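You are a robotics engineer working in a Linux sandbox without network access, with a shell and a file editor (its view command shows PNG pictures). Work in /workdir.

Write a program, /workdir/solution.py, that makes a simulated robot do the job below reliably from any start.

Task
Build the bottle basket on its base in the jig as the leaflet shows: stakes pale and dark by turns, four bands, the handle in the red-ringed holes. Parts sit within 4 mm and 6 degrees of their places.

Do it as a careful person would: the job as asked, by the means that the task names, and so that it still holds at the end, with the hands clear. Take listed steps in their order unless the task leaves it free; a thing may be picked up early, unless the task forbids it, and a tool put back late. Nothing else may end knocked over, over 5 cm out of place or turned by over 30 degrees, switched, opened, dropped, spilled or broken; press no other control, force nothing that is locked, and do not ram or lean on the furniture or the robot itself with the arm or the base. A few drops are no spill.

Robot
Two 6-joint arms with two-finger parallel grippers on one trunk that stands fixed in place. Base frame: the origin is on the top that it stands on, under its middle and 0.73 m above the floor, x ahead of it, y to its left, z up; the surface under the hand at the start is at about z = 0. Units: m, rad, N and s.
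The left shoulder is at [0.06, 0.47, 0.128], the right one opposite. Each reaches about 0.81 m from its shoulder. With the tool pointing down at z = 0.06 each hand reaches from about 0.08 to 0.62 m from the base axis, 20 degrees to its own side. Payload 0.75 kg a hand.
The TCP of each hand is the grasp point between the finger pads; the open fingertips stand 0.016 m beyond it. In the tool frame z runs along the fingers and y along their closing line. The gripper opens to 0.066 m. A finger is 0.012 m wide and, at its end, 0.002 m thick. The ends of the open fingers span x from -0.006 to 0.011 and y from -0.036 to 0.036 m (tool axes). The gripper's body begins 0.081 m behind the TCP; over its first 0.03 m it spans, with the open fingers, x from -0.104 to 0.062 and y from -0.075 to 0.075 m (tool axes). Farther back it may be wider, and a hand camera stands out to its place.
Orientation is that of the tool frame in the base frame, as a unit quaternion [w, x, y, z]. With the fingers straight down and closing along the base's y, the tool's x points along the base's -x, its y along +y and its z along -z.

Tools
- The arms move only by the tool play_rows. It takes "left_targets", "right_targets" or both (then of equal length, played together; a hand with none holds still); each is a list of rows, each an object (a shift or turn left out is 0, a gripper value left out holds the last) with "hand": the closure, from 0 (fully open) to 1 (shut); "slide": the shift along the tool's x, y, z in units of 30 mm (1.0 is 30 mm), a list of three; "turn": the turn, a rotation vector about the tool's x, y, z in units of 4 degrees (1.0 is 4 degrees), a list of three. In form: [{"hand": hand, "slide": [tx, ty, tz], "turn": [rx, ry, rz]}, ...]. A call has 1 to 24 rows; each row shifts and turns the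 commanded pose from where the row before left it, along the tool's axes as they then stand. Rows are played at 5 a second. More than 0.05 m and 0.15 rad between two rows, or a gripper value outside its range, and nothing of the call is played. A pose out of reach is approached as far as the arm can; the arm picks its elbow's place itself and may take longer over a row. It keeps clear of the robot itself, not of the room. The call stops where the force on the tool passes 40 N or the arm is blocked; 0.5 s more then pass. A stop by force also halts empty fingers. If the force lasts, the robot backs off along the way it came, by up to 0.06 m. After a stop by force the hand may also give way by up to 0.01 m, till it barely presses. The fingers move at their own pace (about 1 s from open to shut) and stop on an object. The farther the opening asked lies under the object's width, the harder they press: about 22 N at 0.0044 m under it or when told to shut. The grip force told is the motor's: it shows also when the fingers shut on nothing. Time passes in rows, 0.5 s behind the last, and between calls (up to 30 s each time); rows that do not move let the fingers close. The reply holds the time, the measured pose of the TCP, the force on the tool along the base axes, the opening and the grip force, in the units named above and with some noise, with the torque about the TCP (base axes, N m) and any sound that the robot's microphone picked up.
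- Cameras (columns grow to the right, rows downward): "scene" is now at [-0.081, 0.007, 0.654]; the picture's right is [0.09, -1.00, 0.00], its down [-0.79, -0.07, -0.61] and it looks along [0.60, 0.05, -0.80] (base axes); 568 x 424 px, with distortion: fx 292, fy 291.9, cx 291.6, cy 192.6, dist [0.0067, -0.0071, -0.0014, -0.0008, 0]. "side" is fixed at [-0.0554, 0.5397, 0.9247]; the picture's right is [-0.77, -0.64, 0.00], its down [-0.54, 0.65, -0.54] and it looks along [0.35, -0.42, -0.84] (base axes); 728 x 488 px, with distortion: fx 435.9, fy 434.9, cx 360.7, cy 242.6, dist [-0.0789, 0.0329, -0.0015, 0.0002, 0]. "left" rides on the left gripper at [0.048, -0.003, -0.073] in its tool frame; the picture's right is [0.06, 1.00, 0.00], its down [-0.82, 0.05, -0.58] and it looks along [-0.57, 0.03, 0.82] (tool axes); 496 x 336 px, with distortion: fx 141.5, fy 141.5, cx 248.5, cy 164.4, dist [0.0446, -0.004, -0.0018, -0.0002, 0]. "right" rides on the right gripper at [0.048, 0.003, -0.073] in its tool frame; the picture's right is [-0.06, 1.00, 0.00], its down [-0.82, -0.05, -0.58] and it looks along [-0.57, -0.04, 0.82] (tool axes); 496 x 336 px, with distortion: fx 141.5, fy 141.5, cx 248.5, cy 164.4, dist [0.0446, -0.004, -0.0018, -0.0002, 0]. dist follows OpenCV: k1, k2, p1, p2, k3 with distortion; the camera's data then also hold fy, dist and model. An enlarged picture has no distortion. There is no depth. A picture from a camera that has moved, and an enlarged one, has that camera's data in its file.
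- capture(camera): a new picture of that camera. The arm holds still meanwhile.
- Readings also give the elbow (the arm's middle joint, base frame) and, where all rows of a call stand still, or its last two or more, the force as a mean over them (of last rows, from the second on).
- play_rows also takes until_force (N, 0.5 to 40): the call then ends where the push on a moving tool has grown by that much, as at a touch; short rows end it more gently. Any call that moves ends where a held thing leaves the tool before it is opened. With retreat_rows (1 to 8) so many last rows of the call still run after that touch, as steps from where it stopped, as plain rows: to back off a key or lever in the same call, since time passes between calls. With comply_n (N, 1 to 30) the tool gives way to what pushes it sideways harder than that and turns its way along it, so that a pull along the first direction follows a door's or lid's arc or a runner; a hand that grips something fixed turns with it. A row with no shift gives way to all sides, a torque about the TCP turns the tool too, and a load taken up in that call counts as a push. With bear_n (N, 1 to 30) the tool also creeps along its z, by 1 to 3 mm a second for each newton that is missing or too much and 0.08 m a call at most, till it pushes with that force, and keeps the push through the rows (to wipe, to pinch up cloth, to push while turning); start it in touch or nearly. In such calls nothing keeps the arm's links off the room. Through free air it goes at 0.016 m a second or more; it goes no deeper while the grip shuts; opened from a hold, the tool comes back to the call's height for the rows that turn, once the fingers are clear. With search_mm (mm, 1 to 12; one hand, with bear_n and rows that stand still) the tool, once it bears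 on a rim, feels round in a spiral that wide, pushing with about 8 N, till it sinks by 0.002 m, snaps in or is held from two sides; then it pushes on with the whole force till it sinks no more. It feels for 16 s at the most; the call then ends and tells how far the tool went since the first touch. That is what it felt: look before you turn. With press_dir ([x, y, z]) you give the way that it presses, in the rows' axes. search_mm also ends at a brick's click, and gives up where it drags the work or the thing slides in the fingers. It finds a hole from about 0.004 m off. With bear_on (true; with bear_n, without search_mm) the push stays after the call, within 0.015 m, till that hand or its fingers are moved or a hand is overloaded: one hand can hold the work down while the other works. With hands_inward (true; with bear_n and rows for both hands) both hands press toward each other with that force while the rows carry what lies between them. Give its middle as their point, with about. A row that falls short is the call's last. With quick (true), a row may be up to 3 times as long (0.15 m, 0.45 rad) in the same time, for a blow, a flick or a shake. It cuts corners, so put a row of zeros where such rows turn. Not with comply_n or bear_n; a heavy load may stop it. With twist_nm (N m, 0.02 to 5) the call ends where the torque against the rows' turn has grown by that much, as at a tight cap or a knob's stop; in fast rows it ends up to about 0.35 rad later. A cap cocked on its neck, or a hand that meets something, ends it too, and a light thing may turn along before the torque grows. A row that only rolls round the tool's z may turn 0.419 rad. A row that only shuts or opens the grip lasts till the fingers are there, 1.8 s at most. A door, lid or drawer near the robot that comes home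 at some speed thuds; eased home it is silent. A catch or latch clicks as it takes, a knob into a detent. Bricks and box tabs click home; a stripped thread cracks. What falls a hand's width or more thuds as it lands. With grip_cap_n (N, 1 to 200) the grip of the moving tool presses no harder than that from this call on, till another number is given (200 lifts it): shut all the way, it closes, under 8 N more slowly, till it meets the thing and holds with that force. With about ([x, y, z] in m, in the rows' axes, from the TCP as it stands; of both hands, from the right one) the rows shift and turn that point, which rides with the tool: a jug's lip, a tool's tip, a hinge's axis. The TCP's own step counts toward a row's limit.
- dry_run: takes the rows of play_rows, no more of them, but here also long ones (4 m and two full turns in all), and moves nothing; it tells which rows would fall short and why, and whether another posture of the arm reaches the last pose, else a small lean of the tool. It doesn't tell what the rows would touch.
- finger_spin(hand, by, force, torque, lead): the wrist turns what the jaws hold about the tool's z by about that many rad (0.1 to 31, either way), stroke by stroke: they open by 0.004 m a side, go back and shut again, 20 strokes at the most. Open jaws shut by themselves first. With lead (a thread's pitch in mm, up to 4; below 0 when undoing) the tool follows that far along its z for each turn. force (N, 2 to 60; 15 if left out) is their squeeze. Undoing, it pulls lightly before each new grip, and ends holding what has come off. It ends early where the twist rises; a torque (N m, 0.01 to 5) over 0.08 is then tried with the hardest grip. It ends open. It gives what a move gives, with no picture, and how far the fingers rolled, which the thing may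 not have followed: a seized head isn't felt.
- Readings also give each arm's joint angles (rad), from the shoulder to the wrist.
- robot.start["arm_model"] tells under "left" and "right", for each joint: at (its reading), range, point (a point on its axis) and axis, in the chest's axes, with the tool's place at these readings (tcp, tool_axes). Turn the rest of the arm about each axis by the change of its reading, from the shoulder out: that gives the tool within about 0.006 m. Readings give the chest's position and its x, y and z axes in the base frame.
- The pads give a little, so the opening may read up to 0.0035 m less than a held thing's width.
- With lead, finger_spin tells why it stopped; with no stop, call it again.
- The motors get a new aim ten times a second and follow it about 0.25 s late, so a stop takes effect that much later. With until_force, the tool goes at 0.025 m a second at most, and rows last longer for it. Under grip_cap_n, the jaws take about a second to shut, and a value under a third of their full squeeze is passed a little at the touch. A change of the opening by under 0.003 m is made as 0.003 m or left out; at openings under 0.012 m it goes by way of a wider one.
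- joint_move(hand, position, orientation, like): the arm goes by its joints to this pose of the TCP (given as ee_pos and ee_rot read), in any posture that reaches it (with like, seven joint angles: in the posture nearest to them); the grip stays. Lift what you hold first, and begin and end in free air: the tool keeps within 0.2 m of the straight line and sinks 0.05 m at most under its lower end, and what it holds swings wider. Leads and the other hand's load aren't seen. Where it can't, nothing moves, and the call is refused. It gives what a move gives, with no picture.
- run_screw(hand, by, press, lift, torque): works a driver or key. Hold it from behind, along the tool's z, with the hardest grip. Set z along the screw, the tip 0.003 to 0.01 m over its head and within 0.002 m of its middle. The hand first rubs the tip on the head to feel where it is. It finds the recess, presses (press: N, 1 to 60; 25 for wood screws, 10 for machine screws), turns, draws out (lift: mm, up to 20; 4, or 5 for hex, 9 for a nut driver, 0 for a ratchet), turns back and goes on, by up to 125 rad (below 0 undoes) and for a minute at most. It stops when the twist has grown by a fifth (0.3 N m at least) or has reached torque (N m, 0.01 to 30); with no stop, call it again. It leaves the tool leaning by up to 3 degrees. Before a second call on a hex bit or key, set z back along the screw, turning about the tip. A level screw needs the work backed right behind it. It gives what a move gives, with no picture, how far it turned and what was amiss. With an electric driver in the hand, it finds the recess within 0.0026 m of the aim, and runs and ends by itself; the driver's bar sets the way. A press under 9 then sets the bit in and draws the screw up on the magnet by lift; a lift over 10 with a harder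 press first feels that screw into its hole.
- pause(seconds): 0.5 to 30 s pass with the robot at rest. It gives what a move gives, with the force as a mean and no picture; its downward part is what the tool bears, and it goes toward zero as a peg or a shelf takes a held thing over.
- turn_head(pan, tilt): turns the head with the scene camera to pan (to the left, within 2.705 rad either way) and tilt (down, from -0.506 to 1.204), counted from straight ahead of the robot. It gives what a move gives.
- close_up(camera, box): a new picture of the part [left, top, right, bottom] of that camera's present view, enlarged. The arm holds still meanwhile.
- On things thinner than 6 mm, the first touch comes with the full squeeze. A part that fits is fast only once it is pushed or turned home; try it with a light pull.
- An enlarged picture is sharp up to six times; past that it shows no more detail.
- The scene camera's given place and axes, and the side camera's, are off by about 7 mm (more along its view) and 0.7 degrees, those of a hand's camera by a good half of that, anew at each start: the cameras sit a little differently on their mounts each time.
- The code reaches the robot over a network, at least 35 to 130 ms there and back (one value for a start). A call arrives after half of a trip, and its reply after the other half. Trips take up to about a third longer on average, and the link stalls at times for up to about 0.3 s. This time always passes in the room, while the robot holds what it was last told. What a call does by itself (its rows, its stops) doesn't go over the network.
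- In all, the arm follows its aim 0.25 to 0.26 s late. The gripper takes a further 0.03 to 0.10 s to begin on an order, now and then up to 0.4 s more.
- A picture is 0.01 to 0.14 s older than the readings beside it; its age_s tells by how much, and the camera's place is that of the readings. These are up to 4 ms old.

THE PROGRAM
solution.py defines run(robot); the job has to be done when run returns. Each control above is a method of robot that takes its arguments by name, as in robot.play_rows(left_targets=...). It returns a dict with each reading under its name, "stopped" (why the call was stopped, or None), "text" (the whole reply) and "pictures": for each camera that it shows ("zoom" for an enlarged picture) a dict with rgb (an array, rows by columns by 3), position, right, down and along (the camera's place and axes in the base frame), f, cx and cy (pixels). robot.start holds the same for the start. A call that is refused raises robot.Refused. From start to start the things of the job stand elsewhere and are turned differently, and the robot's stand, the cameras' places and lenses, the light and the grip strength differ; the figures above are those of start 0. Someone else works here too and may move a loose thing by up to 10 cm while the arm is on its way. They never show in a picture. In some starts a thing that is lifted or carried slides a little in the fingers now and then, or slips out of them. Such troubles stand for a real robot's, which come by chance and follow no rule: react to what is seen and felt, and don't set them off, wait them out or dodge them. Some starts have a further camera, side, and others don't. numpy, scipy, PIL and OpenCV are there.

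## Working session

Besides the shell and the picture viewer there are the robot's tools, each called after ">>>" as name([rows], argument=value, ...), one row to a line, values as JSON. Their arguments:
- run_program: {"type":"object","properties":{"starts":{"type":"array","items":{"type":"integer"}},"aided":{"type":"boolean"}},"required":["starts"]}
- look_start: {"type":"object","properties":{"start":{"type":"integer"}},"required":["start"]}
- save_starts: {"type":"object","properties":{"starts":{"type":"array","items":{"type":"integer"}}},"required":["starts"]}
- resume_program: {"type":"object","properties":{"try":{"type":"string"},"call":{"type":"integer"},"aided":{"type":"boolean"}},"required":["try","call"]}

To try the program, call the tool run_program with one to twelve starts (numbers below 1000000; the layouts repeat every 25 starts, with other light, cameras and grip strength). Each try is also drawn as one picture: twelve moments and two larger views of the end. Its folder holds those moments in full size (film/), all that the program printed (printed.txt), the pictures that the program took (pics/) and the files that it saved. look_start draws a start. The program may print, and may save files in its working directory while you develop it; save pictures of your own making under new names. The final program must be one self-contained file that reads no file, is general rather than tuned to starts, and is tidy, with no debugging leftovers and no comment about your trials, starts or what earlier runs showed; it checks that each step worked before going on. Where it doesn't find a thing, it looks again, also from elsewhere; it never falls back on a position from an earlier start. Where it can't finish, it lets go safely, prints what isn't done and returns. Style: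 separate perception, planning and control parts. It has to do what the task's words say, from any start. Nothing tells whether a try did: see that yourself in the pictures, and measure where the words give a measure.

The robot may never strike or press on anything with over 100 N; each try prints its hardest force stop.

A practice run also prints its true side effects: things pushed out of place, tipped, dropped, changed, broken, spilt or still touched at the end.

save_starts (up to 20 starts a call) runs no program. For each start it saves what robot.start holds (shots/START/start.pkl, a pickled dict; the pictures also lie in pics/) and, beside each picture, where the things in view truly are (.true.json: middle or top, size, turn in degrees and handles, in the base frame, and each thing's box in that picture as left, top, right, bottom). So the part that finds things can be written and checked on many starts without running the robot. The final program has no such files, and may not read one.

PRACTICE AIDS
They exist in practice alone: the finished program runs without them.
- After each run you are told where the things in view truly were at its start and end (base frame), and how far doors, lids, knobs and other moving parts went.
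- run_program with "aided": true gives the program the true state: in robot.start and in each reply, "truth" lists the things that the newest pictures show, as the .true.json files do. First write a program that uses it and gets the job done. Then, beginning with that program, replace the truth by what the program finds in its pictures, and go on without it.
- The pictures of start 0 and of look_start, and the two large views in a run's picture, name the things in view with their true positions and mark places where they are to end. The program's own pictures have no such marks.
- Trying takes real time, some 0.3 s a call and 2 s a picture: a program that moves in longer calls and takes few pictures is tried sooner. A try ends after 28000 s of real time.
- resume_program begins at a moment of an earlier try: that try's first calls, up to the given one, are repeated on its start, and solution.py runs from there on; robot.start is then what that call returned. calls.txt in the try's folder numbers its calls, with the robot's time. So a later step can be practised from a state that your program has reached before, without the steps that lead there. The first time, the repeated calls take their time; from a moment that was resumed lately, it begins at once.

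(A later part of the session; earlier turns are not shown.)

```bash
cd /workdir; cat src/60_job*
```

```text
# ======================================================================================
# The job
# ======================================================================================

def search_offsets(step):
    """Level offsets to try after misses: none at first, then ever wider round about."""
    return [np.zeros(3)] * 3 + [step * np.sqrt(1 + k / 3) * heading(2.4 * k) for k in range(10)]


class Workshop:
    """The robot, what it knows of the table, and the moves that all steps share."""

    def __init__(self, robot):
        self.link = Link(robot)
        self.arms = [Arm(self.link, side) for side in ("left", "right")]
        self.head = Head(self.link)
        self.scene = Scene([arm.reach.shoulder for arm in self.arms])
        self.middle = np.array([0.35, 0.04, 0.04])      # where the head looks to see the work

    def arms_near(self, point):
        return sorted(self.arms, key=lambda arm: np.linalg.norm(arm.reach.shoulder - point))

    def travel(self, arm, target):
        """Takes an arm to a pose, with the other one out of its way."""
        for other in self.arms:
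            if other is not arm:
                self.park(other)
        arm.travel(target, self.scene.pillars())

    def lift_clear(self, arm):
        lowest = apply(arm.pose, arm.shape)[:, 2].min()
        if lowest < STAKE_TOP + 0.01:
            arm.rise(STAKE_TOP + 0.02 - lowest)

    def park(self, arm):
        target = parking_pose(arm.reach)
        if np.linalg.norm(arm.pose[:3, 3] - target[:3, 3]) > 0.05:
            self.lift_clear(arm)
            arm.travel(target, self.scene.pillars())

    def clear_view(self):
        for arm in self.arms:
            self.park(arm)

    def put_down(self, arm, frame):
        """Sets what a hand holds on the table or back into its holder."""
        load = arm.load
        tool = arm.placing(frame)
        edge = shifted(tool, load.depth * UP)
        feet = apply(load.held, load.outline[load.outline[:, 2] < load.outline[:, 2].min() + 0.001])
        self.lift_clear(arm)
        self.travel(arm, shifted(edge, 0.02 * UP))
        if load.depth:
            any(arm.pass_edge(shifted(edge, offset), feet) for offset in search_offsets(0.001))
        arm.descend(tool, (0.008, 0.002), free=False)
        arm.grip(0.02)
        if load.returned is not None:
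            load.returned()

    def free_hands(self):
        for arm in self.arms:
            if arm.load is not None:
                self.put_down(arm, arm.load.origin)
        self.clear_view()

    def give_up(self):
        """Lets go of what the hands hold without dropping it, and takes them away."""
        with suppress(Trouble):
            self.free_hands()
        for arm in self.arms:
            with suppress(Trouble):
                if arm.load is not None:
                    arm.feel_down()
                    arm.grip(0.02)
                self.park(arm)

    def persist(self, tries, step, *arguments):
        """Runs a step. After a trouble it frees the hands and runs it again, so many times at most."""
        for _ in range(tries - 1):
            try:
                return step(*arguments)
            except Trouble as trouble:
                print(f"Trying again, because {trouble}.")
                note("TROUBLE", ncall(), trouble)  # dev
                self.free_hands()
        return step(*arguments)

    def measure_load(self, arm, measure, spots, points):
        """Measures the load at one tool pose after another, till two results agree at its points.

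        What was known before counts as a first result.
        """
        results = [arm.load.held]
        for spot in spots:
            arm.move(spot)
            seen = measure(arm)
            if seen is not None:
                held = inverse(arm.pose) @ seen
                if any(np.abs(apply(held, points) - apply(old, points)).max() < 0.0016 for old in results):
                    arm.load.held = held
                    return
                results.append(held)
            note("AGAIN", end=" ")  # dev
        raise Trouble(f"the {arm.load.name} is not seen clearly in the fingers")

    def head_views(self):
        """The head's view of the table's middle, then views turned to either side."""
        for aside in (0.0, 0.3, -0.3):
            self.head.face(self.middle + (-0.2 * abs(aside), aside, 0))
            yield self.head.survey()

    def look_from_head(self, points, margin):
        """An enlarged picture from the direction in which the head camera was levelled."""
        self.head.face(self.middle)
        return self.head.look(points, margin)

    def look_at_basket(self):
        self.clear_view()
        outline = self.scene.base.outline
        return self.look_from_head(np.vstack([outline, at_height(outline, STAKE_TOP)]), 0.012)

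    def find_base(self):
        for view in self.head_views():
            for guess in base_candidates(view):
                found = find_base(self.head.look(Base(guess, 0.0).outline), guess)
                if found:
                    self.scene.base, placed = found
                    self.head.correction = inverse(placed.given) @ placed.frame
                    self.middle = self.head.target
                    return
        raise Trouble("the base was not found")

    def find_holder(self, shade):
        """The feet of the rods that stand in a rack or in the handle's block."""
        for view in self.head_views():
            feet, _ = find_uprights(view, shade, self.scene.base.centre, 0.42, 0.003)
            near = self.head.look(np.vstack([circle(feet.mean(0) + z * UP, 0.09) for z in (0, 0.15)]))
            feet, score = find_uprights(near, shade, feet.mean(0), 0.05, 0.001)
            note(shade, mm(feet.mean(0) - self.scene.base.centre), score)  # dev
            if score > 0.9:
                return feet
        raise Trouble(f"the {shade} rods were not found")

    def survey(self):
        scene = self.scene
        self.clear_view()
        self.find_base()
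        scene.table = table_corners(self.head.survey())
        for arm in self.arms:
            arm.reach.keep_within(scene.table)
        note(scene.base, scene.table)  # dev
        for shade in STAKE_HOLES:
            scene.racks[shade] = self.find_holder(shade)
            scene.racked[shade] = set(range(len(scene.racks[shade])))
        scene.block = self.find_holder("handle")
        scene.handle = standing_handle(*scene.block)

    def sight_holes(self, arm, view, search=False):
        """Refines the arm's model by the empty holes in its view. Returns the corrected view."""
        base = self.scene.base
        if search:
            ring, _ = match_hole_ring(view, base.centre, base.angle + np.radians(np.arange(-10, 11, 2.5)))
            marks, seen = locate_holes(view, base.holes, ring, 0.005)
            if len(marks) >= 6:
                view = arm.model.learn(arm.joints, view, marks, seen, keep=False)
        empty = base.holes[[k for k in range(HOLE_COUNT) if k not in self.scene.stakes]]
        marks, seen = locate_holes(view, empty, empty, 0.004)
        if len(marks) == 0:
            return view
        note("(%d %.1f)" % (len(marks), 1e3 * np.linalg.norm((seen - marks).mean(0))), end=" ")  # dev
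        arm.sightings += len(marks)
        return arm.model.learn(arm.joints, view, marks, seen)

    def calibrate(self, arm):
        base = self.scene.base
        basket = pillar(base.centre, BASE_RADIUS, STAKE_TOP)
        for view in SURVEY_VIEWS:
            target = viewing_pose(arm.reach, base.centre, view, [basket, *self.scene.pillars()])
            if target is not None:
                self.travel(arm, target)
                self.sight_holes(arm, arm.look(base.outline), search=arm.sightings < 36)
        note("\n", arm.side, mm(arm.model.values))  # dev
        if arm.sightings < 50:
            raise Trouble(f"the {arm.side} hand's camera did not find the holes")

    def nudge(self, point, direction):
        """Pushes whatever stands out beyond a point back to it, with the pad of one finger."""
        for arm in self.arms_near(point):
            tool = plan_nudge(arm.reach, point, direction, self.scene.stake_pillars())
            if tool is None:
                continue
            lift = STAKE_TOP + 0.025 - point[2]
            arm.grip(FULL_OPENING)
            self.travel(arm, shifted(tool, lift * UP))
            arm.descend(tool, np.linspace(lift, 0, 7)[1:])
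            pad = apply(arm.pose, (0, 0, FINGER_END - 0.003))
            note("nudge", arm.side, mm(pad - point - 0.021 * direction), end=" ")  # dev
            arm.grip(2 * (pad - point) @ direction)
            arm.grip(FULL_OPENING)
            arm.rise(lift, 0.012)
            return
        note("NONUDGE", end=" ")  # dev


class StakeWork:
    """Takes stakes from their racks and stands them in the base."""

    OUTLINE = shaft(0.0, STAKE_LENGTH)[::3]
    PIVOT = -0.022 * UP         # a stake that is pressed turns about the fingertips
    MEASURING_HEIGHTS = (0.05, 0.075, 0.045, 0.062, 0.055, 0.069, 0.08)     # of the tip
    SEEN = 0.68                 # the least score of a top that is believed
    ASKEW = 0.005               # how far a top may stand off its place
    PLAY = 0.0032               # how far the stakes may let a covered band lie off its place

    def __init__(self, shop):
        self.shop, self.scene = shop, shop.scene
        self.attempts = Counter()       # by shade and place in the rack

    def set_all(self, shade):
        shoulder = self.shop.arms_near(self.scene.racks[shade].mean(0))[0].reach.shoulder
        order = sorted(STAKE_HOLES[shade], key=lambda k: -np.linalg.norm(self.scene.base.holes[k] - shoulder))
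        for _ in range(3):
            for index in order:
                if index not in self.scene.stakes:
                    self.shop.persist(3, self.set_one, shade, index)
                    checkpoint()  # dev
            self.check()
            if self.scene.stakes >= set(order):
                return
        raise Trouble(f"not all {shade} stakes stand")

    def set_one(self, shade, index):
        note("\n%d" % ncall(), shade, index, end=" ")  # dev
        hole = self.scene.base.holes[index]
        arm, slot, hold, frame = self.choose(shade, hole)
        note(arm.side, int(round(np.degrees(np.arcsin(hold[0, 2])))), end=" ")  # dev
        self.take(arm, shade, slot, hold, frame)
        self.insert(arm, hole)
        self.scene.stakes.add(index)

    def choose(self, shade, hole):
        """An arm that can serve a hole, its nearest place in the rack, the hold, and the stake's frame.

        The arm nearer to the rack does it, unless it would have to lean far and the other need not.
        """
        scene, feet, choices = self.scene, self.scene.racks[shade], []
        if not scene.racked[shade]:
            self.recount(shade)
        for arm in self.shop.arms_near(feet.mean(0)):
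            slot = min(scene.racked[shade],
                       key=lambda k: (self.attempts[shade, k], np.linalg.norm(feet[k] - arm.reach.shoulder)))
            plan = plan_stake(arm.reach, at_height(feet[slot], RACK_FLOOR + STAKE_LENGTH), hole, scene.pillars())
            if plan is not None:
                choices.append((arm, slot, *plan))
        if not choices:
            raise Trouble("a stake or its hole is out of reach")
        return min(choices, key=lambda choice: max(np.degrees(np.arcsin(choice[2][0, 2])), 35))

    def take(self, arm, shade, slot, hold, frame):
        """Draws a stake out of its rack."""
        scene = self.scene
        self.attempts[shade, slot] += 1
        arm.grip(0.020)
        tops = [frame[:3, 3]]           # a sighting is believed if it agrees with one of these
        for aside in (0.0, 0.012, -0.012, 0.006, -0.006):
            self.shop.travel(arm, shifted(frame @ hold, 0.036 * UP + aside * frame[:3, 1]))
            view = arm.look(apply(frame, [(0, 0.015, 0.02), (0, -0.015, 0.02), (0, 0, -0.09)]))
            seen = find_racked_stake(view, frame)
            note("racked", mm((inverse(frame) @ seen.frame)[:3, 3]), seen.scores, seen.misfit, end=" ")  # dev
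            if not seen.shows():
                continue
            load = Load(f"{shade} stake", self.OUTLINE, 2 * STAKE_RADIUS, pose(seen.frame[:3, 3], frame[:3, :3]),
                        RACK_TOP - RACK_FLOOR, partial(scene.racked[shade].add, slot))
            if np.linalg.norm(tops - seen.frame[:3, 3], axis=1).min() < 0.0045 and arm.pinch(load, hold):
                break
            tops.append(seen.frame[:3, 3])
        else:
            raise Trouble(f"a {shade} stake could not be gripped")
        scene.racked[shade].remove(slot)
        scene.racks[shade] += 0.5 * level(load.origin[:3, 3] - frame[:3, 3])    # each stake tells where it stands
        arm.move(shifted(arm.pose, 0.03 * UP), 0.008)
        arm.move(carrying_pose(arm.reach, frame, load.held, STAKE_TOP + 0.014))

    def recount(self, shade):
        """Looks again which places of a rack hold a stake."""
        tops = at_height(self.scene.racks[shade], RACK_FLOOR + STAKE_LENGTH)
        self.shop.clear_view()
        view = self.shop.look_from_head(np.vstack([tops, level(tops)]), 0.02)
        self.scene.racked[shade].update(k for k, top in enumerate(tops) if find_racked_stake(view, pose(top)).shows())
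        if not self.scene.racked[shade]:
            raise Trouble(f"no {shade} stake is left in the rack")

    def look_at_held(self, arm):
        return arm.look(apply(arm.carried, [(0, 0, 0.012), (-0.025, 0, -0.14), (0.02, 0, -0.126)]))

    def measure_held(self, arm):
        """The held stake's frame over the base, or None. The head helps if the hand's camera misses the tip."""
        def measure(view, slack, doubt):
            looks = [(near, [End(TOP, UP, (0.008, 0.002)), Rod(shaft(0.07, 0.11), (0.004, 0.006))], 1),
                     (view, [End(TIP, -UP, slack, hue_gain=4)], doubt)]  # in shade, a pale tip is as dark as the base
            return measure_part(arm.carried, (0.001, 0.001, 0.004, 0.02, 0.05, 0.001), looks, self.PIVOT)

        near = self.shop.sight_holes(arm, self.look_at_held(arm))
        seen = measure(near, (0.016, 0.0006), 1)
        note("held", mm(apply(inverse(arm.carried) @ seen.frame, [TOP, TIP]) - [TOP, TIP]), seen.scores, seen.misfit, end=" ")  # dev
        if FORCE_HEAD: seen.misfit = 9  # dev
        if not seen.shows():
            seen = measure(self.shop.look_from_head(apply(arm.carried, self.OUTLINE), 0.01), (0.008, 0.010), 2)
            note("byhead", ncall(), mm(apply(inverse(arm.carried) @ seen.frame, [TOP, TIP]) - [TOP, TIP]), seen.scores, seen.misfit, end=" ")  # dev
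        return seen.frame if seen.shows() else None

    def has_entered(self, arm):
        """Whether the tip is down in the hole, rather than the stake pushed up through the fingers."""
        seen = measure_part(arm.carried, (1e-4, 1e-4, 0.01, 1e-4, 1e-4, 1e-4),
                            [(self.look_at_held(arm), [End(TOP, UP, (0.009, 0.001))], 1)])
< truncated lines 318-457 >
...     scene.loose_bands = []
            for middle, score in band_candidates(view, scene.base.centre - (0.1, 0, 0)):
                if score < 0.6 or np.linalg.norm(middle - scene.base.centre) < JIG_RADIUS:
                    continue
                near = self.shop.head.look(circle(middle, 0.095))
                frame, score = fit_band([near], pose(middle), TOP, (0.004, 0.004, 0.0005, 0.003, 0.003, 0.001))
                if score > self.SEEN:
                    scene.loose_bands.append((band_colour(near, frame), level(frame[:3, 3])))
            note([(c, mm(m[:2])) for c, m in scene.loose_bands], end=" ")  # dev
            if FORCE_SHOVE and scene.layers == 1: return scene.loose_bands.pop(min((m[1], k) for k, (c, m) in enumerate(scene.loose_bands) if c == colour)[1])[1]  # dev
            for k in np.argsort([-middle[1] for _, middle in scene.loose_bands]):
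                if scene.loose_bands[k][0] == colour:
                    return scene.loose_bands.pop(k)[1]
        raise Trouble(f"no {colour} band was found")

    def choose(self, middle, colour):
        """An arm and its plan. If neither reaches both band and basket, one moves the band for the other."""
        arms = self.shop.arms_near(middle)
        for arm in arms:
            plan = plan_band(arm.reach, self.scene, middle)
            if plan is not None and not (FORCE_RELAY and arm.side == "left"):  # dev
                note("lean", int(round(np.degrees(np.arcsin(plan.hold[0, 2])))), end=" ")  # dev
            else:  # dev
                continue  # dev
            if plan is not None:
                return arm, plan
        plans = plan_relay(*(arm.reach for arm in arms), self.scene, middle)
        if plans is None:
            raise Trouble("a band is out of reach")
        note("RELAY", mm(plans[0].place[:2, 3]), end=" ")  # dev
        self.take(arms[0], plans[0], colour)
        self.shop.put_down(arms[0], plans[0].place)
        return arms[1], plans[1]

    def take(self, arm, plan, colour):
        """Lifts a band by its wall."""
        frame = plan.pick
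        self.shop.travel(arm, shifted(frame @ plan.hold, 0.09 * UP))
        arm.grip(0.03)
        view = arm.look(apply(frame, circle(TOP, 0.09)))
        seen, score = fit_band([view], frame, TOP, (0.008, 0.008, 0.002, 0.01, 0.01, 0.001),
                               apply(arm.pose, arm.shape))
        note(arm.side, "lying", mm(seen[:3, 3] - frame[:3, 3]), score, end=" ")  # dev
        if score < self.SEEN:
            raise Trouble(f"the {colour} band is no longer where it lay")
        frame = shifted(frame, level(seen[:3, 3] - frame[:3, 3]))
        if not arm.pinch(Load(f"{colour} band", self.OUTLINE, BAND_WALL, frame), plan.hold):
            raise Trouble(f"the {colour} band was not gripped")
        arm.rise(0.03, 0.01)
        arm.rise(STAKE_TOP, 0.03)

    def measure_held(self, plan, arm):
        """The held band's frame, as the head's camera shows it and the hand's refines it, or None."""
        rim = apply(arm.carried, circle(BAND_HEIGHT / 2 * UP, 0.085))
        near, far = arm.look(rim), self.shop.look_from_head(rim, 0.01)
        gripper = apply(arm.pose, gripper_surface(BAND_WALL))
        rough, score = fit_band([far], arm.carried, plan.pinch, (0.002, 0.001, 0.002, 0.05, 0.04, 0.06), gripper)
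        seen, fine = fit_band([near], rough, plan.pinch, (0.0015, 0.001, 0.0015, 0.01, 0.01, 0.015), gripper)
        note("held", mm(rough[:3, 3] - arm.carried[:3, 3]), np.degrees(turn_vector(inverse(arm.carried) @ rough)), score, mm(seen[:3, 3] - rough[:3, 3]), np.degrees(turn_vector(inverse(rough) @ seen)), fine, end=" ")  # dev
        if score < self.SEEN:
            return None
        return seen if fine > self.SEEN else rough

    def slip_over(self, arm, plan):
        """Brings the band's lower rim down past the tops of all stakes."""
        entry = pose(at_height(plan.place[:3, 3], STAKE_TOP), plan.place[:3, :3])
        self.shop.travel(arm, arm.placing(shifted(entry, 0.028 * UP)))
        offset = np.zeros(3)
        for _ in range(5):
            spots = (arm.placing(shifted(entry, by * UP)) for by in (0.028, 0.022, 0.034, 0.025, 0.031))
            self.shop.measure_load(arm, partial(self.measure_held, plan), spots, self.OUTLINE)
            target = arm.placing(shifted(entry, offset))
            arm.line_up(shifted(target, 0.007 * UP), arm.load.held[:3, 3], 0.001)
            arm.descend(target, (0.002, -0.003, -0.008, -0.014), free=False)
            seen = self.measure_held(plan, arm)
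            seen = arm.carried if seen is None else seen
            if apply(seen, band_wall(24, 0.0))[:, 2].max() < STAKE_TOP - 0.005:
                return
            note("CAUGHT\n    ", end="")  # dev
            offset = 0.5 * offset - 0.002 * unit(level(seen[:3, 2] - arm.carried[:3, 2]) + 1e-9)
            arm.load.held = inverse(arm.pose) @ seen
            arm.rise(0.04, 0.01)
        raise Trouble("a band does not pass the stakes")

    def centre(self, layer):
        """Checks that the top band lies on the stack and pushes it to the middle. Tells whether it had to."""
        seat = at_height(self.scene.base.centre, BASE_TOP + layer * BAND_HEIGHT)
        for pushes in range(4):
            seen, score = fit_band([self.shop.look_at_basket()], pose(seat), TOP,
                                   (0.004, 0.004, 0.0003, 0.003, 0.003, 0.001))
            offset = level(seen[:3, 3] - seat)
            note("\n    seated", mm(offset), score, truth_near(self.shop.link, "band", seat), end=" ")  # dev
            if score < self.SEEN or np.linalg.norm(offset) > 0.011:
                raise Trouble("a band has not come down on the stack")
            if np.linalg.norm(offset) < 0.002 or layer == 0 or pushes == 3:
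                return pushes > 0
            self.shop.nudge(seat + BAND_OUTSIDE * unit(offset) + (BAND_HEIGHT - 0.005) * UP, -unit(offset))


class HandleWork:
    """Stands the handle in the red-ringed holes."""

    OUTLINE = np.vstack([shaft(0, LEG_LENGTH)[::3], shaft(0, LEG_LENGTH, HANDLE_SPAN)[::3], arch(0, 180, 15)])
    FAR_ARCH = [RedRod(arch(110, 175), (0.008, 0.008)), RedRod(arch(60, 110), (0.005, 0.005))]

    def __init__(self, shop):
        self.shop, self.scene = shop, shop.scene

    def set(self):
        note("\n%d" % ncall(), "handle", end=" ")  # dev
        arm, standing, hold, seat = self.choose()
        self.take(arm, standing, hold)
        self.insert(arm, seat)
        arm.grip(0.02)
        arm.move(arm.pose @ pose((0, 0, -0.045)), 0.01)
        self.scene.handle = seat

    def choose(self):
        """An arm, the handle's frame in its block, the hold on it, and its frame in the basket."""
        for arm in self.shop.arms_near(self.scene.block.mean(0)):
            near, far = sorted(self.scene.block, key=lambda foot: np.linalg.norm(foot - arm.reach.shoulder))
            for standing in (standing_handle(near, far), standing_handle(far, near)):
                plan = plan_handle(arm.reach, self.scene, standing)
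                if plan is not None:
                    return (arm, standing, *plan)
        raise Trouble("the handle is out of reach")

    def take(self, arm, frame, hold):
        """Draws the handle out of its block."""
        arm.grip(FULL_OPENING)
        self.shop.travel(arm, shifted(frame @ hold @ pose((0, 0, -0.07)), 0.03 * UP))
        view = arm.look(apply(frame, 1.15 * self.OUTLINE))
        features = [Rod(shaft(0, 0.09), (0.015, 0.015)), Rod(shaft(0, 0.09, HANDLE_SPAN), (0.012, 0.012)),
                    Rod(arch(10, 70), (0.008, 0.008)), Rod(arch(70, 130), (0.005, 0.005))]
        seen = measure_part(frame, (0.008, 0.008, 0.001, 0.02, 0.005, 0.06), [(view, features, 1)])
        note("standing", mm(seen.frame[:3, 3] - frame[:3, 3]), seen.scores, seen.misfit, end=" ")  # dev
        if not seen.shows(slice(3)):
            raise Trouble("the handle is not seen in its block")
        frame = pose(seen.frame[:3, 3], turn(bearing(seen.frame[:3, 0]) * UP))
        arm.grip(0.03)
        load = Load("handle", self.OUTLINE, 2 * STAKE_RADIUS, frame, BLOCK_TOP - RACK_FLOOR,
                    partial(setattr, self.scene, "handle", frame))
        if not arm.pinch(load, hold):
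            raise Trouble("the handle was not gripped")
        self.scene.handle = None
        arm.rise(0.04, 0.008)
        arm.rise(0.1)
        self.measure_at(arm, arm.carried)

    def measure_at(self, arm, frame):
        spots = [arm.placing(shifted(frame, by * UP)) for by in (0, 0.012, 0.004, 0.016, 0.008)]
        self.shop.measure_load(arm, self.measure_held, spots, HANDLE_TIPS)

    def look_at_held(self, arm):
        return self.shop.look_from_head(apply(arm.carried, self.OUTLINE), 0.03)

    def measure_held(self, arm):
        """The held handle's frame, as the head's and the hand's camera show it, or None."""
        far = self.look_at_held(arm)
        near = arm.look(apply(arm.carried, [(-0.02, 0, 0), (0.136, 0, -0.06), *circle(HANDLE_TIPS[0], 0.025),
                                            *circle(HANDLE_TIPS[1], 0.02)]))
        by_hand = [Rod(shaft(0.022, 0.123), (0.003, 0.005)), Rod(shaft(0.08, 0.123, HANDLE_SPAN), (0.007, 0.007)),
                   End(HANDLE_TIPS[1], -UP, (0.008, 0.0006))]
        by_head = [*self.FAR_ARCH, RedRod(shaft(0, 0.1, HANDLE_SPAN), (0.006, 0.006))]
        doubt = 3 + 40 * np.linalg.norm(level(arm.carried[:3, 3] - self.scene.base.centre))   # of the head's view
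        looks = [(near, by_hand, 1), (far, by_head, doubt), (near, [End(HANDLE_TIPS[0], -UP, (0.005, 0.0006))], 1)]
        guess = search_held_handle([far, near], arm.carried, arm.pose[:3, 1])
        seen = measure_part(guess, (0.0015, 0.0015, 0.002, 0.03, 0.04, 0.03), looks)
        note("held", mm(apply(inverse(arm.carried) @ seen.frame, [TOP, *HANDLE_TIPS]) - [TOP, *HANDLE_TIPS]), seen.scores, seen.misfit, end=" ")  # dev
        return seen.frame if seen.shows(slice(4)) else None

    def insert(self, arm, seat):
        """Lets the legs down inside the bands and into their holes."""
        ledges = BASE_TOP + BAND_HEIGHT * np.arange(len(BAND_ORDER), -1, -1)
        above = shifted(seat, (STAKE_LENGTH + 0.012) * UP)
        self.shop.travel(arm, arm.placing(above))
        for offset in search_offsets(0.001):
            self.measure_at(arm, above)
            if all(self.pass_ledge(arm, shifted(seat, offset), z) for z in ledges):
                arm.descend(arm.placing(seat), (0.004, 0.001))
                return
            note("MISS\n    ", end="")  # dev
            arm.move(arm.placing(above), 0.008)
        raise Trouble("the handle does not go into its holes")

    def pass_ledge(self, arm, seat, z):
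        """Takes the tips down past a band's upper rim or the base's top. Tells whether both got by."""
        note("\n    ledge", end=" ")  # dev
        target = arm.placing(shifted(seat, (z - HOLE_FLOOR) * UP))
        tips = apply(arm.load.held, HANDLE_TIPS)
        if not any(arm.pass_edge(target, tips, 0.0011 if z == BASE_TOP else 0.0015) for _ in range(2)):
            return False
        seen = measure_part(arm.carried, (0.001, 0.001, 0.004, 0.003, 0.04, 0.003),
                            [(self.look_at_held(arm), self.FAR_ARCH, 5)])
        note("seen", mm(apply(seen.frame, HANDLE_TIPS)[:, 2] - z), seen.scores, end=" ")  # dev
        return seen.shows() and apply(seen.frame, HANDLE_TIPS)[:, 2].max() < z - 0.003

    def straighten(self):
        """Checks that the handle stands in its holes, and sets it upright if it leans."""
        seat = self.scene.handle
        features = [RedRod(arch(65, 115), (0.012, 0.012)), RedRod(arch(15, 65), (0.005, 0.003)),
                    RedRod(arch(115, 165), (0.003, 0.005))]
        balance = 0.0               # how far aside the fingers must stand for it to fall to neither side
        for tolerance in np.linspace(0.0038, 0.007, 14):
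            self.shop.clear_view()
            view = self.shop.look_from_head(apply(seat, self.OUTLINE), 0.025)
            seen = measure_part(seat, (0.001, 0.008, 0.001, 0.05, 0.003, 0.003), [(view, features, 3)])
            note("\ncheck", mm(apply(inverse(seat) @ seen.frame, [TOP, CROWN]) - [TOP, CROWN]), seen.scores, seen.misfit)  # dev
            if not seen.shows():
                raise Trouble("the handle is not seen in the basket")
            lean = apply(inverse(seat) @ seen.frame, CROWN) - CROWN
            if np.linalg.norm(lean) < tolerance:
                note("top band", mm(fit_band([self.shop.look_at_basket()], pose(at_height(self.scene.base.centre, BASE_TOP + 3 * BAND_HEIGHT)), TOP, (0.004, 0.004, 0.0003, 0.003, 0.003, 0.001))[0][:2, 3] - self.scene.base.centre[:2]))  # dev
                return
            back = -0.0008 * np.sign(lean[1])
            balance = np.clip(balance + back, -0.004, 0.004)
            self.centre_crown(shifted(seat, (balance + back) * seat[:3, 1]))
        raise Trouble("the handle keeps leaning")

    def centre_crown(self, seat):
        """Closes the fingers loosely on either side of the handle's top."""
        for arm in self.shop.arms_near(apply(seat, CROWN)):
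            tool = plan_crown_hold(arm.reach, seat)
            if tool is not None:
                note("crown", arm.side)  # dev
                arm.grip(0.045)
                self.shop.travel(arm, shifted(tool, 0.04 * UP))
                arm.line_up(tool, TOP, 0.0006)
                arm.grip(0.0095)
                self.shop.link.call("pause", seconds=1.5)
                arm.grip(0.03)
                arm.rise(0.04)
                return


class Job:
    """The leaflet's steps, in their order."""

    def __init__(self, robot):
        self.shop = shop = Workshop(robot)
        stakes = StakeWork(shop)
        bands, handle = BandWork(shop, stakes), HandleWork(shop)
        self.steps = [("finding the parts", shop.survey)]
        self.steps += [(f"checking the {arm.side} arm", partial(shop.calibrate, arm)) for arm in shop.arms]
        self.steps += [(f"{shade} stakes", partial(stakes.set_all, shade)) for shade in STAKE_HOLES]
        self.steps += [(f"{colour} band", partial(shop.persist, 3, bands.set_next)) for colour in BAND_ORDER]
        self.steps += [("checking stakes and bands", partial(shop.persist, 3, bands.settle)),
                       ("handle", partial(shop.persist, 3, handle.set)),
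                       ("checking the handle", partial(shop.persist, 2, handle.straighten))]

    def build(self):
        while self.steps:
            self.steps[0][1]()
            self.steps.pop(0)
            checkpoint()  # dev


def run(robot):
    job = Job(robot)
    restore(job)  # dev
    try:
        job.build()
        print("The basket is built.")
    except Trouble as trouble:
        job.shop.give_up()
        print(f"Stopped because {trouble}. Not done: {', '.join(name for name, _ in job.steps)}.")
```

```bash
cd /workdir; sed -n 315,460p src/60_job.py
```

```text
        """Whether the tip is down in the hole, rather than the stake pushed up through the fingers."""
        seen = measure_part(arm.carried, (1e-4, 1e-4, 0.01, 1e-4, 1e-4, 1e-4),
                            [(self.look_at_held(arm), [End(TOP, UP, (0.009, 0.001))], 1)])
        note("slid", mm((inverse(arm.carried) @ seen.frame)[2, 3]), seen.scores, end=" ")  # dev
        return max(apply(frame, TIP)[2] for frame in (seen.frame, arm.carried)) < BASE_TOP - 0.004

    def insert(self, arm, hole):
        """Carries a stake into the ring, measures it there, and lets it down into its hole."""
        scene, load, gripped = self.scene, arm.load, arm.load.held
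        stance = stance_at_hole(arm.reach, hole, inverse(load.held), scene.pillars()) \
            or stance_at_hole(arm.reach, hole, inverse(load.held), scene.pillars(), spare=False)
        if stance is None:
            raise Trouble("a hole is out of reach")
        axes = stance[1][:3, :3]
        middle = pose(scene.base.centre, axes)
        self.shop.travel(arm, carrying_pose(arm.reach, middle, load.held, STAKE_TOP + 0.019))
        for offset in search_offsets(0.0009):
            spots = (carrying_pose(arm.reach, middle, load.held, z) for z in self.MEASURING_HEIGHTS)
            self.shop.measure_load(arm, self.measure_held, spots, [TOP, TIP])
            arm.recentre(-0.010 * UP)
            target = arm.placing(pose(at_height(hole + offset @ axes.T, BASE_TOP) - TIP, axes))
            if arm.pass_edge(target, apply(load.held, TIP)) and self.has_entered(arm):
                arm.grip(0.014)
                arm.move(shifted(arm.pose, 0.03 * UP), 0.01)
                return
            if apply(inverse(gripped) @ load.held, TIP)[0] < -0.002:        # a push from within turns it back
                arm.descend(shifted(target, -0.007 * axes[:, 0]), (-0.0045,), free=False)
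            note("back", mm((apply(arm.carried, TIP) - at_height(hole, BASE_TOP)) @ axes), "MISS\n    ", end="")  # dev
            arm.move(shifted(arm.pose, 0.025 * UP), 0.01)
        raise Trouble("a stake does not go into its hole")

    def find_tops(self, view):
        """The tops of the stakes that show in the head's view of the base, by hole."""
        base = self.scene.base
        wood = np.median(view.colours(circle(base.centre + (0.015, 0, 0), 0.02)[None])[0], axis=0)
        tops = {}
        for shade, indices in STAKE_HOLES.items():
            for index in self.scene.stakes.intersection(indices):
                top, score = find_stake_top(view, base.holes[index], shade, wood)
                if score > self.SEEN:
                    tops[index] = top
                else:  # dev
                    note("UNSEEN", index, score)  # dev
        note("\ntops", *["%d%s" % (k, mm((t - base.holes[k])[:2])) for k, t in tops.items() if np.linalg.norm((t - base.holes[k])[:2]) > 0.002])  # dev
        return tops

    def check(self):
        """Marks those holes as empty that are seen to be so. The hands look too, if a top is missing."""
        scene, view = self.scene, self.shop.look_at_basket()

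        def empty(view, indices):
            return {k for k in indices if locate_hole(view, scene.base.holes[k], 0.003) is not None}

        scene.stakes -= empty(view, scene.stakes)
        doubtful = scene.stakes - set(self.find_tops(view))
        for arm, wanted in itertools.product(self.shop.arms, SURVEY_VIEWS[1:3]):
            target = viewing_pose(arm.reach, scene.base.centre, wanted, scene.pillars())
            if doubtful & scene.stakes and target is not None:
                self.shop.travel(arm, target)
                scene.stakes -= empty(arm.look(scene.base.outline), doubtful)

    def askew(self, tops):
        """The stakes that lean far, stand in the next band's way, or leave a covered band too much play."""
        base = self.scene.base
        play = band_play(base, tops, max(self.scene.layers - 2, 0))
        note("play %.1f" % (1e3 * max(play.values(), default=0)), end=" ")  # dev
        return [k for k, top in tops.items()
                if np.linalg.norm(level(top - base.holes[k])) > self.ASKEW
                or np.linalg.norm(level(top - base.centre)) > HOLE_CIRCLE + 0.0018
                or play[k] > self.PLAY]

    def straighten(self):
        """Stands the stakes upright that are askew. Tells whether there were any."""
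        for rounds in range(3):
            tops = self.find_tops(self.shop.look_at_basket())
            askew = self.askew(tops)
            if not askew:
                return rounds > 0
            for index in askew:
                self.stand_upright(index, tops)
        return True

    def stand_upright(self, index, tops):
        """Takes a stake by its top and brings that over its hole."""
        scene, top = self.scene, tops.pop(index)
        others = [pillar(tops.get(k, scene.base.holes[k]), STAKE_RADIUS, STAKE_TOP) for k in scene.stakes - {index}]
        plans = [(*plan, arm) for arm in self.shop.arms if (plan := plan_top_hold(arm.reach, top, others))]
        if not plans:
            note("NOREACH")  # dev
            return
        _, hold, frame, arm = max(plans, key=lambda plan: plan[0])
        note("upright", ncall(), index, arm.side, int(round(np.degrees(np.arcsin(hold[0, 2])))), "%.1f" % (1e3 * _), mm((top - scene.base.holes[index])[:2] @ frame[:2, :2]), end=" ")  # dev
        load = Load("stake", self.OUTLINE, 2 * STAKE_RADIUS, frame, BASE_TOP - HOLE_FLOOR)
        arm.grip(0.016)
        self.shop.travel(arm, shifted(frame @ hold, 0.03 * UP))
        if arm.pinch(load, hold):
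            load.origin = pose(at_height(scene.base.holes[index], STAKE_TOP), frame[:3, :3])
            for _ in range(3):
                arm.move(arm.placing(shifted(load.origin, 0.002 * UP)), 0.003)
                note(mm((inverse(load.origin) @ arm.carried)[:3, 3]), end=" ")  # dev
                if np.linalg.norm(level(arm.carried[:3, 3] - load.origin[:3, 3])) < 0.0012:
                    break
            arm.grip(0.016)
            arm.rise(0.03, 0.01)
        note("")  # dev


class BandWork:
    """Lays the bands round the stakes."""

    OUTLINE = np.vstack([band_wall(24, 0.0), band_wall(24, BAND_HEIGHT)])
    SEEN = 0.4                  # the least score of a band that is believed

    def __init__(self, shop, stakes):
        self.shop, self.scene, self.stakes = shop, shop.scene, stakes

    def set_next(self):
        colour = BAND_ORDER[self.scene.layers]
        note("\n%d" % ncall(), colour, end=" ")  # dev
        self.settle()
        arm, plan = self.choose(self.find(colour), colour)
        self.take(arm, plan, colour)
        self.slip_over(arm, plan)
        arm.move(arm.placing(plan.place), 0.006)
        note("let go", mm(arm.carried[:3, 3] - self.scene.base.centre), end=" ")  # dev
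        arm.grip(0.009)
        arm.rise(STAKE_TOP + 0.01 - plan.place[2, 3], 0.012)
        if FORCE_SHOVE and self.scene.layers == 3: shove(self.shop)  # dev
        self.centre(self.scene.layers)
        self.scene.layers += 1

    def settle(self):
        """Sets the stakes and the top band right by turns, since moving the one may disturb the other."""
        for _ in range(3):
            if not (self.stakes.straighten() and self.scene.layers and self.centre(self.scene.layers - 1)):
                return

    def find(self, colour):
        """The middle of a band of this colour on the table. Notes where the others lie."""
        scene = self.scene
        self.shop.clear_view()
        for view in self.shop.head_views():
            scene.loose_bands = []
            for middle, score in band_candidates(view, scene.base.centre - (0.1, 0, 0)):
                if score < 0.6 or np.linalg.norm(middle - scene.base.centre) < JIG_RADIUS:
                    continue
```

```bash
cd /workdir; cat src/50_control.py; cat src/34_perception_bands.py
```

```text
# ======================================================================================
# Control
# ======================================================================================

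class Trouble(Exception):
    """A step of the job could not be done."""


class Link:
    """The robot and its newest readings."""

    def __init__(self, robot):
        self.robot = robot
        self.readings = robot.start

    def call(self, tool, **arguments):
        try:
            reply = getattr(self.robot, tool)(**arguments)
        except self.robot.Refused as refusal:
            raise Trouble(f"{tool} was refused ({refusal})") from refusal
        if "left_ee_pos" in reply:
            self.readings = reply
        return reply

    def capture(self, camera):
        return View(self.call("capture", camera=camera)["pictures"][camera])

    def close_up(self, camera, box):
        return View(self.call("close_up", camera=camera, box=box)["pictures"]["zoom"])


@dataclass
class Load:
    """A part in the fingers."""
    name: str
    outline: np.ndarray         # points of it, in its own frame
    width: float                # where it is pinched
    origin: np.ndarray          # its frame where it was taken
    depth: float = 0.0          # how deep it stood in a holder there
    returned: Callable = None   # notes that it is back there
    held: np.ndarray = None     # its frame in the tool frame


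class Arm:
    """Moves one arm to true poses, making up for its joints' friction and sag."""

    LAG = np.array([0.002, 0.009, 0.005, 0.002, 0.002, 0.005])      # behind the aim, after a move
    LEARNING = np.array([0.7, 0.5, 0.5, 0.25, 0.3, 0.25])           # share of an error that is made up for
    SWING = 0.0007              # outward, of a load on its way down, as the wrist moves ahead of the elbow

    def __init__(self, link, side):
        self.link, self.side = link, side
        start = link.readings
        chest = pose(start["chest position"], np.array(start["chest axes"]).T)
        self.kinematics = Kinematics(start["arm_model"][side], chest)
        self.lens = View(start["pictures"][side])
        self.model = ArmModel(self.kinematics, inverse(self.read_pose()) @ self.lens.given)
        self.reach = Reach(self.model)
        self.joints = self.read_joints()
        self.aim = self.joints.copy()
        self.sag = np.array([0.0, 0.004, 0.0, 0.0, 0.003, 0.0])
        self.trend = np.zeros(6)
        self.sightings = 0                      # how many holes its model has learnt from
        self.load = None

    def reading(self, name):
        return self.link.readings[f"{self.side}_{name}"]

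    def read_pose(self):
        w, x, y, z = self.reading("ee_rot")
        return pose(self.reading("ee_pos"), Rotation.from_quat([x, y, z, w]).as_matrix())

    def read_joints(self):
        """The joint readings, sharpened by the finer reading of the tool's position."""
        joints = np.array(self.reading("joint angles"))[Kinematics.JOINTS]
        jacobian, tool = self.kinematics.jacobian(joints)
        read = self.read_pose()
        error = np.r_[read[:3, 3] - tool[:3, 3], turn_vector(read[:3, :3] @ tool[:3, :3].T)]
        weight = np.r_[[7.0] * 3, [0.7] * 3]
        rows = weight[:, None] * jacobian
        return joints + np.linalg.solve(rows.T @ rows + np.eye(6), rows.T @ (weight * error))

    @property
    def pose(self):
        return self.model.tool(self.joints)

    @property
    def opening(self):
        return self.reading("opening")

    @property
    def shape(self):
        """Points of the gripper and its load, in the tool frame."""
        hand = gripper_surface(self.opening)
        return hand if self.load is None else np.vstack([hand, apply(self.load.held, self.load.outline)])

    @property
    def carried(self):
        """The frame of its load."""
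        return self.pose @ self.load.held

    def placing(self, frame):
        """The tool pose that has the load at this frame."""
        return frame @ inverse(self.load.held)

    def play(self, aims):
        """Plays rows through these joint aims. Returns why the robot stopped, if it did."""
        frames = [self.kinematics.forward(aim) for aim in [self.aim, *aims]]
        rows = []
        for before, after in zip(frames, frames[1:]):
            step = inverse(before) @ after
            pieces = int(max(np.linalg.norm(step[:3, 3]) / 0.048, np.linalg.norm(turn_vector(step)) / 0.145)) + 1
            for piece in range(pieces):
                step = inverse(blend(before, after, piece / pieces)) @ blend(before, after, (piece + 1) / pieces)
                rows.append({"slide": (step[:3, 3] / 0.03).tolist(),
                             "turn": (np.degrees(turn_vector(step)) / 4).tolist()})
        for first in range(0, len(rows), 24):
            reply = self.link.call("play_rows", **{f"{self.side}_targets": rows[first:first + 24]})
            self.joints = self.read_joints()
            if reply["stopped"]:
                note("STOPPED", ncall(), reply["stopped"])  # dev
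                self.aim = self.joints.copy()
                self.check_load()
                return reply["stopped"]
            if "out of reach" in reply["text"]:
                self.aim_here()
                return "out of reach"
        self.aim = np.array(aims[-1])
        self.check_load()
        return None

    def aim_here(self):
        """Sets the commanded pose to the present one."""
        self.aim = self.joints.copy()
        self.link.call("joint_move", hand=self.side, position=self.reading("ee_pos"),
                       orientation=self.reading("ee_rot"), like=self.reading("joint angles"))
        self.joints = self.read_joints()

    def drive(self, postures, learning=0.25):
        """Goes through these postures in free air and learns from where the joints come to rest."""
        aims, before = [], self.joints
        for posture in postures:
            self.trend = np.clip(self.trend + (posture - before) / (0.7 * self.LAG + 0.002), -1, 1)
            aims.append(posture - self.sag + self.trend * self.LAG)
            before = posture
        stopped = self.play(aims)
        if stopped:
            raise Trouble(f"the {self.side} arm was stopped: {stopped}")
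        self.sag = np.clip(self.sag + learning * (self.joints - postures[-1]), -0.03, 0.03)

    def travel(self, target, pillars):
        """Goes to a pose by a route that keeps the hand and its load clear of the pillars."""
        goal = None if target is None else self.reach.posture(target)
        if goal is None:
            raise Trouble(f"a place is beyond the {self.side} arm's reach")
        route = self.reach.route(self.joints, goal, self.shape, pillars)
        if route is None:
            raise Trouble(f"the {self.side} arm's way is blocked")
        self.drive(route)

    def rise(self, by, step=0.02):
        """Goes up as straight as the arm's reach allows."""
        if self.reach.reaches(self.pose, (by,)):
            self.move(shifted(self.pose, by * UP), step)
        else:
            self.drive(self.reach.between(self.joints, self.reach.raised(self.joints, by), step))

    def move(self, target, step=0.02):
        """Goes to a pose in a straight line."""
        if target is None:
            raise Trouble(f"a place is beyond the {self.side} arm's reach")
        self.drive(self.line_to(target, step))

    def line_to(self, target, step):
        start, postures = self.pose, [self.joints]
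        change = inverse(start) @ target
        count = int(max(np.linalg.norm(change[:3, 3]), np.linalg.norm(turn_vector(change)) / 4) / step) + 1
        for k in range(count):
            postures.append(self.model.joints_for(blend(start, target, (k + 1) / count), postures[-1]))
            if postures[-1] is None:
                raise Trouble(f"a way leaves the {self.side} arm's reach")
        return postures[1:]

    def descend(self, target, heights, free=True):
        """Steps down to these heights over a pose. On such stairs the joints slide evenly.

        Where something may be in the way, the errors are not made up for, so that the push stays light.
        """
        for height in heights:
            self.drive(self.line_to(shifted(target, height * UP), 0.003), self.LEARNING if free else 0.0)

    def line_up(self, target, points, tolerance, tries=10):
        """Comes down to a pose, again and again till these points of the tool are over their places."""
        for attempt in range(tries):
            self.move(shifted(target, 0.016 * UP))
            self.descend(target, (0.012, 0.008, 0.004, 0.0))
            aside = level(apply(self.pose, points) - apply(target, points))
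            if np.linalg.norm(aside, axis=-1).max() < tolerance * (1 + attempt / tries):
                return

    def pass_edge(self, target, points, tolerance=0.001):
        """Takes points of the load down past an edge, with which they are level at the target pose.

        Tells whether the hand could go on.
        """
        outward = heading(self.reach.facing(target[:3, 3]))
        aim = shifted(target, -self.SWING * outward)
        self.line_up(shifted(aim, 0.005 * UP), points, tolerance)
        note("lu", ncall(), mm(((apply(self.pose, points) - apply(target, points)) @ self.carried[:3, :3])), end=" ")  # dev
        for height, least in ((-0.0045, -0.0035), (-0.009, 0.002), (-0.013, 0.004)):
            self.descend(aim, (height,), free=False)
            note(mm(((apply(self.pose, points) - apply(target, points)) @ self.carried[:3, :3])), end=" ")  # dev
            reached = apply(self.pose, points) - apply(target, points)
            depth = (-reached @ UP - 2 * np.maximum(reached @ outward, 0)).min()    # a blocked hand veers outward
            if not least < depth < 0.006:
                break
        return depth > 0.004

    def feel_down(self):
        """Lowers the hand till it meets something."""
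        rows = [{"slide": (self.read_pose()[:3, :3].T @ -UP / 3).tolist()}] * 24
        self.link.call("play_rows", until_force=8, **{f"{self.side}_targets": rows})
        self.joints = self.read_joints()
        self.aim_here()

    def grip(self, opening):
        self.load = None
        rows = [{"hand": float(np.clip(1 - opening / FULL_OPENING, 0, 1))}]
        self.link.call("play_rows", **{f"{self.side}_targets": rows})
        self.joints = self.read_joints()

    def holds(self, width):
        """Whether the shut fingers stand as they do on a thing this thick. Their pads give a little."""
        return max(width - 0.0028, 0.0007) < self.opening < width + 0.0025

    def pinch(self, load, hold):
        """Comes down on a part and grips it. If it is not felt, opens and goes up again."""
        tool, opening = load.origin @ hold, self.opening
        self.move(shifted(tool, 0.03 * UP))
        self.descend(tool, (0.022, 0.015, 0.009, 0.004, 0.0))
        self.grip(0.0)
        note("op", self.opening * 1e3, end=" ")  # dev
        if not self.holds(load.width):
            self.grip(opening)
            self.rise(0.036)
            return False
        self.load, load.held = load, inverse(self.pose) @ load.origin
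        load.held[1, 3] -= apply(load.held, hold[:3, 3])[1]         # the fingers centre it
        return True

    def recentre(self, pinched):
        """Learns where the middle of the fingers' gap is from this point of the measured load."""
        aside = 0.5 * apply(self.load.held, pinched) * (0, 1, 0)
        self.model.middle += aside
        self.load.held = pose(-aside) @ self.load.held

    def check_load(self):
        if self.load is not None and not self.holds(self.load.width):
            name, self.load = self.load.name, None
            raise Trouble(f"the {name} has slipped from the fingers")

    def look(self, points, margin=0.0):
        """An enlarged picture of these points from the hand's camera, once the arm has settled."""
        self.link.call("pause", seconds=0.5)
        self.joints = self.read_joints()
        frame = self.pose @ self.model.seat()
        return self.link.close_up(self.side, self.lens.placed(frame).box_around(points, margin)).placed(frame)


class Head:
    """The head camera, with the correction of its mounting error."""

    def __init__(self, link):
        self.link = link
        self.correction = np.eye(4)
        self.lens = View(link.readings["pictures"]["scene"])
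        self.target = None

    def corrected(self, view):
        return view.placed(view.given @ self.correction)

    def survey(self):
        self.lens = self.link.capture("scene")
        return self.corrected(self.lens)

    def look(self, points, margin=0.0):
        return self.corrected(self.link.close_up("scene", self.corrected(self.lens).box_around(points, margin)))

    def face(self, point):
        if np.array_equal(point, self.target):
            return
        ahead = point - self.lens.eye
        tilt = np.arctan2(-ahead[2], np.linalg.norm(ahead[:2]))
        self.link.call("turn_head", pan=bearing(ahead), tilt=float(np.clip(tilt, 0.0, 1.2)))
        self.target = point
        self.survey()


# ======================================================================================
# Perception: bands
# ======================================================================================
# A band's frame lies in the middle of its lower rim.

def band_wall(count=48, z=BAND_HEIGHT / 2):
    return circle(z * UP, BAND_RADIUS, count)


def band_candidates(view, centre, reach=0.7, step=0.003):
    """Places where a ring of a band's size stands out from the table within and around it."""
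    grid = level_grid(at_height(centre, BAND_HEIGHT / 2), reach, step)
    colours = np.log(view.colours(grid) + 20)
    image = np.dstack([0.5 * colours.mean(-1), 2 * (colours[..., 0] - colours[..., 1])])
    image = cv2.GaussianBlur(image, (0, 0), 0.7) * view.shows(grid)[..., None]

    def ring(radius):
        return np.array([np.roll(image, -np.round(offset[:2] / step).astype(int), axis=(0, 1))
                         for offset in circle((0, 0, 0), radius, 24)])

    wall, inside, outside = (ring(BAND_RADIUS + by) for by in (0, -0.022, 0.022))
    contrast = np.minimum(np.linalg.norm(wall - inside, axis=-1), np.linalg.norm(wall - outside, axis=-1))
    score = np.clip(contrast / 0.35, 0, 1).mean(0) - np.linalg.norm(inside - inside.mean(0), axis=-1).mean(0)
    return [(at_height(grid[p], 0.0), float(score[p])) for p in best_peaks(score, 8, int(0.06 / step))]


def band_colour(view, frame):
    """Tells black, striped and red bands apart, by their wall against the ground within."""
    wall = view.colours(apply(frame, band_wall(240))[None])[0]
    ground = np.median(view.colours(apply(frame, circle((0, 0, 0), 0.035))[None])[0], axis=0)
    if np.median(redness(wall)) > 0.42:
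        return "red"
    return "striped" if np.percentile(wall[:, 0], 85) > 0.85 * ground[1] else "black"


def wall_profiles(view, frame, offsets, blockers):
    """Across a band's wall, at places all round it: how well both its edges fit each offset.

    Returns those places in the band's frame, the directions of the offsets, and the scores.
    """
    places = band_wall()
    points = apply(frame, places)
    seen = view.shows(points, margin=6)
    if len(blockers):
        seen &= segment_distance(blockers, view.eye + 0.04 * unit(points - view.eye), points).min(0) > 0.006
    if not seen.any():
        return np.zeros((0, 3)), np.zeros((0, 3)), np.zeros((0, len(offsets)))
    places, points = places[seen], points[seen]
    outward, up = unit(level(places)) @ frame[:3, :3].T, frame[:3, 2]
    tangent = np.cross(up, outward)
    across = unit(np.cross(tangent, points - view.eye))
    half = np.abs(across @ up) * (BAND_HEIGHT - BAND_WALL) / 2 + BAND_WALL / 2
    along = np.linspace(-0.004, 0.004, 9)[:, None, None, None]
    middle = points[:, None] + offsets[:, None] * across[:, None] + along * tangent[:, None] \
        - along ** 2 / (2 * BAND_RADIUS) * outward[:, None]
    step = offsets[1] - offsets[0]
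    rims = (tones(view.colours(middle + (side * half[:, None] * across)[:, None])) for side in (-1, 1))
    one, other = (edge_score(slopes(rim, 2, step).mean(0)) for rim in rims)
    return places, across, (one + other + np.minimum(one, other)) / 3


def fit_band(views, guess, pivot, spread, blockers=()):
    """The pose of a band near the guess, and how clearly its wall showed, from 0 to 1.

    The spread tells how far it may be shifted and turned about the pivot, in its own frame.
    """
    offsets, random = ticks_within(0.02, 0.0002), np.random.default_rng(0)
    frame, total, score, spread = guess, np.zeros(6), 0.0, np.asarray(spread)
    for reach, blurs in ((1.3, (0.002, 0.0015, 0.001, 0.0007, 0.0004)), (0.15, (0.0005, 0.0003, 0.0002))):
        found = [wall_profiles(view, frame, offsets, blockers) for view in views]
        places, across, profiles = (np.concatenate(part) for part in zip(*found))
        if len(places) < 10:
            return guess, 0.0
        across = across @ frame[:3, :3]
        effect = np.hstack([across, np.cross(places - pivot, across)])
        mean, covariance = np.zeros(6), np.diag((reach * spread) ** 2)
        for blur in blurs:
            tries = random.multivariate_normal(mean, covariance, 3000)
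            columns = np.clip(np.round((tries @ effect.T - offsets[0]) / 0.0002), 0, len(offsets) - 1)
            smooth = ndimage.gaussian_filter1d(profiles, blur / 0.0002, axis=1)
            scores = smooth[np.arange(len(places)), columns.astype(int)].mean(1)
            best = np.argsort(0.001 * (((total + tries) / spread) ** 2).sum(1) - scores)[:60]
            mean, covariance, score = tries[best].mean(0), 2 * np.cov(tries[best].T), scores[best].mean()
        total += mean
        frame = guess @ pose(pivot) @ small_pose(total) @ pose(-pivot)
    return frame, float(score)


def band_play(base, tops, layer):
    """By hole: how far the stakes let the band of a layer lie off towards the opposite side."""
    holes, seen = base.holes[list(tops)], np.reshape(list(tops.values()), (-1, 3))
    outward = unit(level(holes - base.centre))
    share = (BASE_TOP + layer * BAND_HEIGHT - HOLE_FLOOR) / STAKE_LENGTH
    gaps = BAND_OUTSIDE - BAND_WALL - HOLE_CIRCLE - STAKE_RADIUS + share * ((holes - seen) * outward).sum(1)
    limits = np.maximum(gaps, 1e-4) / np.maximum(outward @ outward.T, 1e-6)
    return dict(zip(tops, limits.min(1, initial=1.0)))
```

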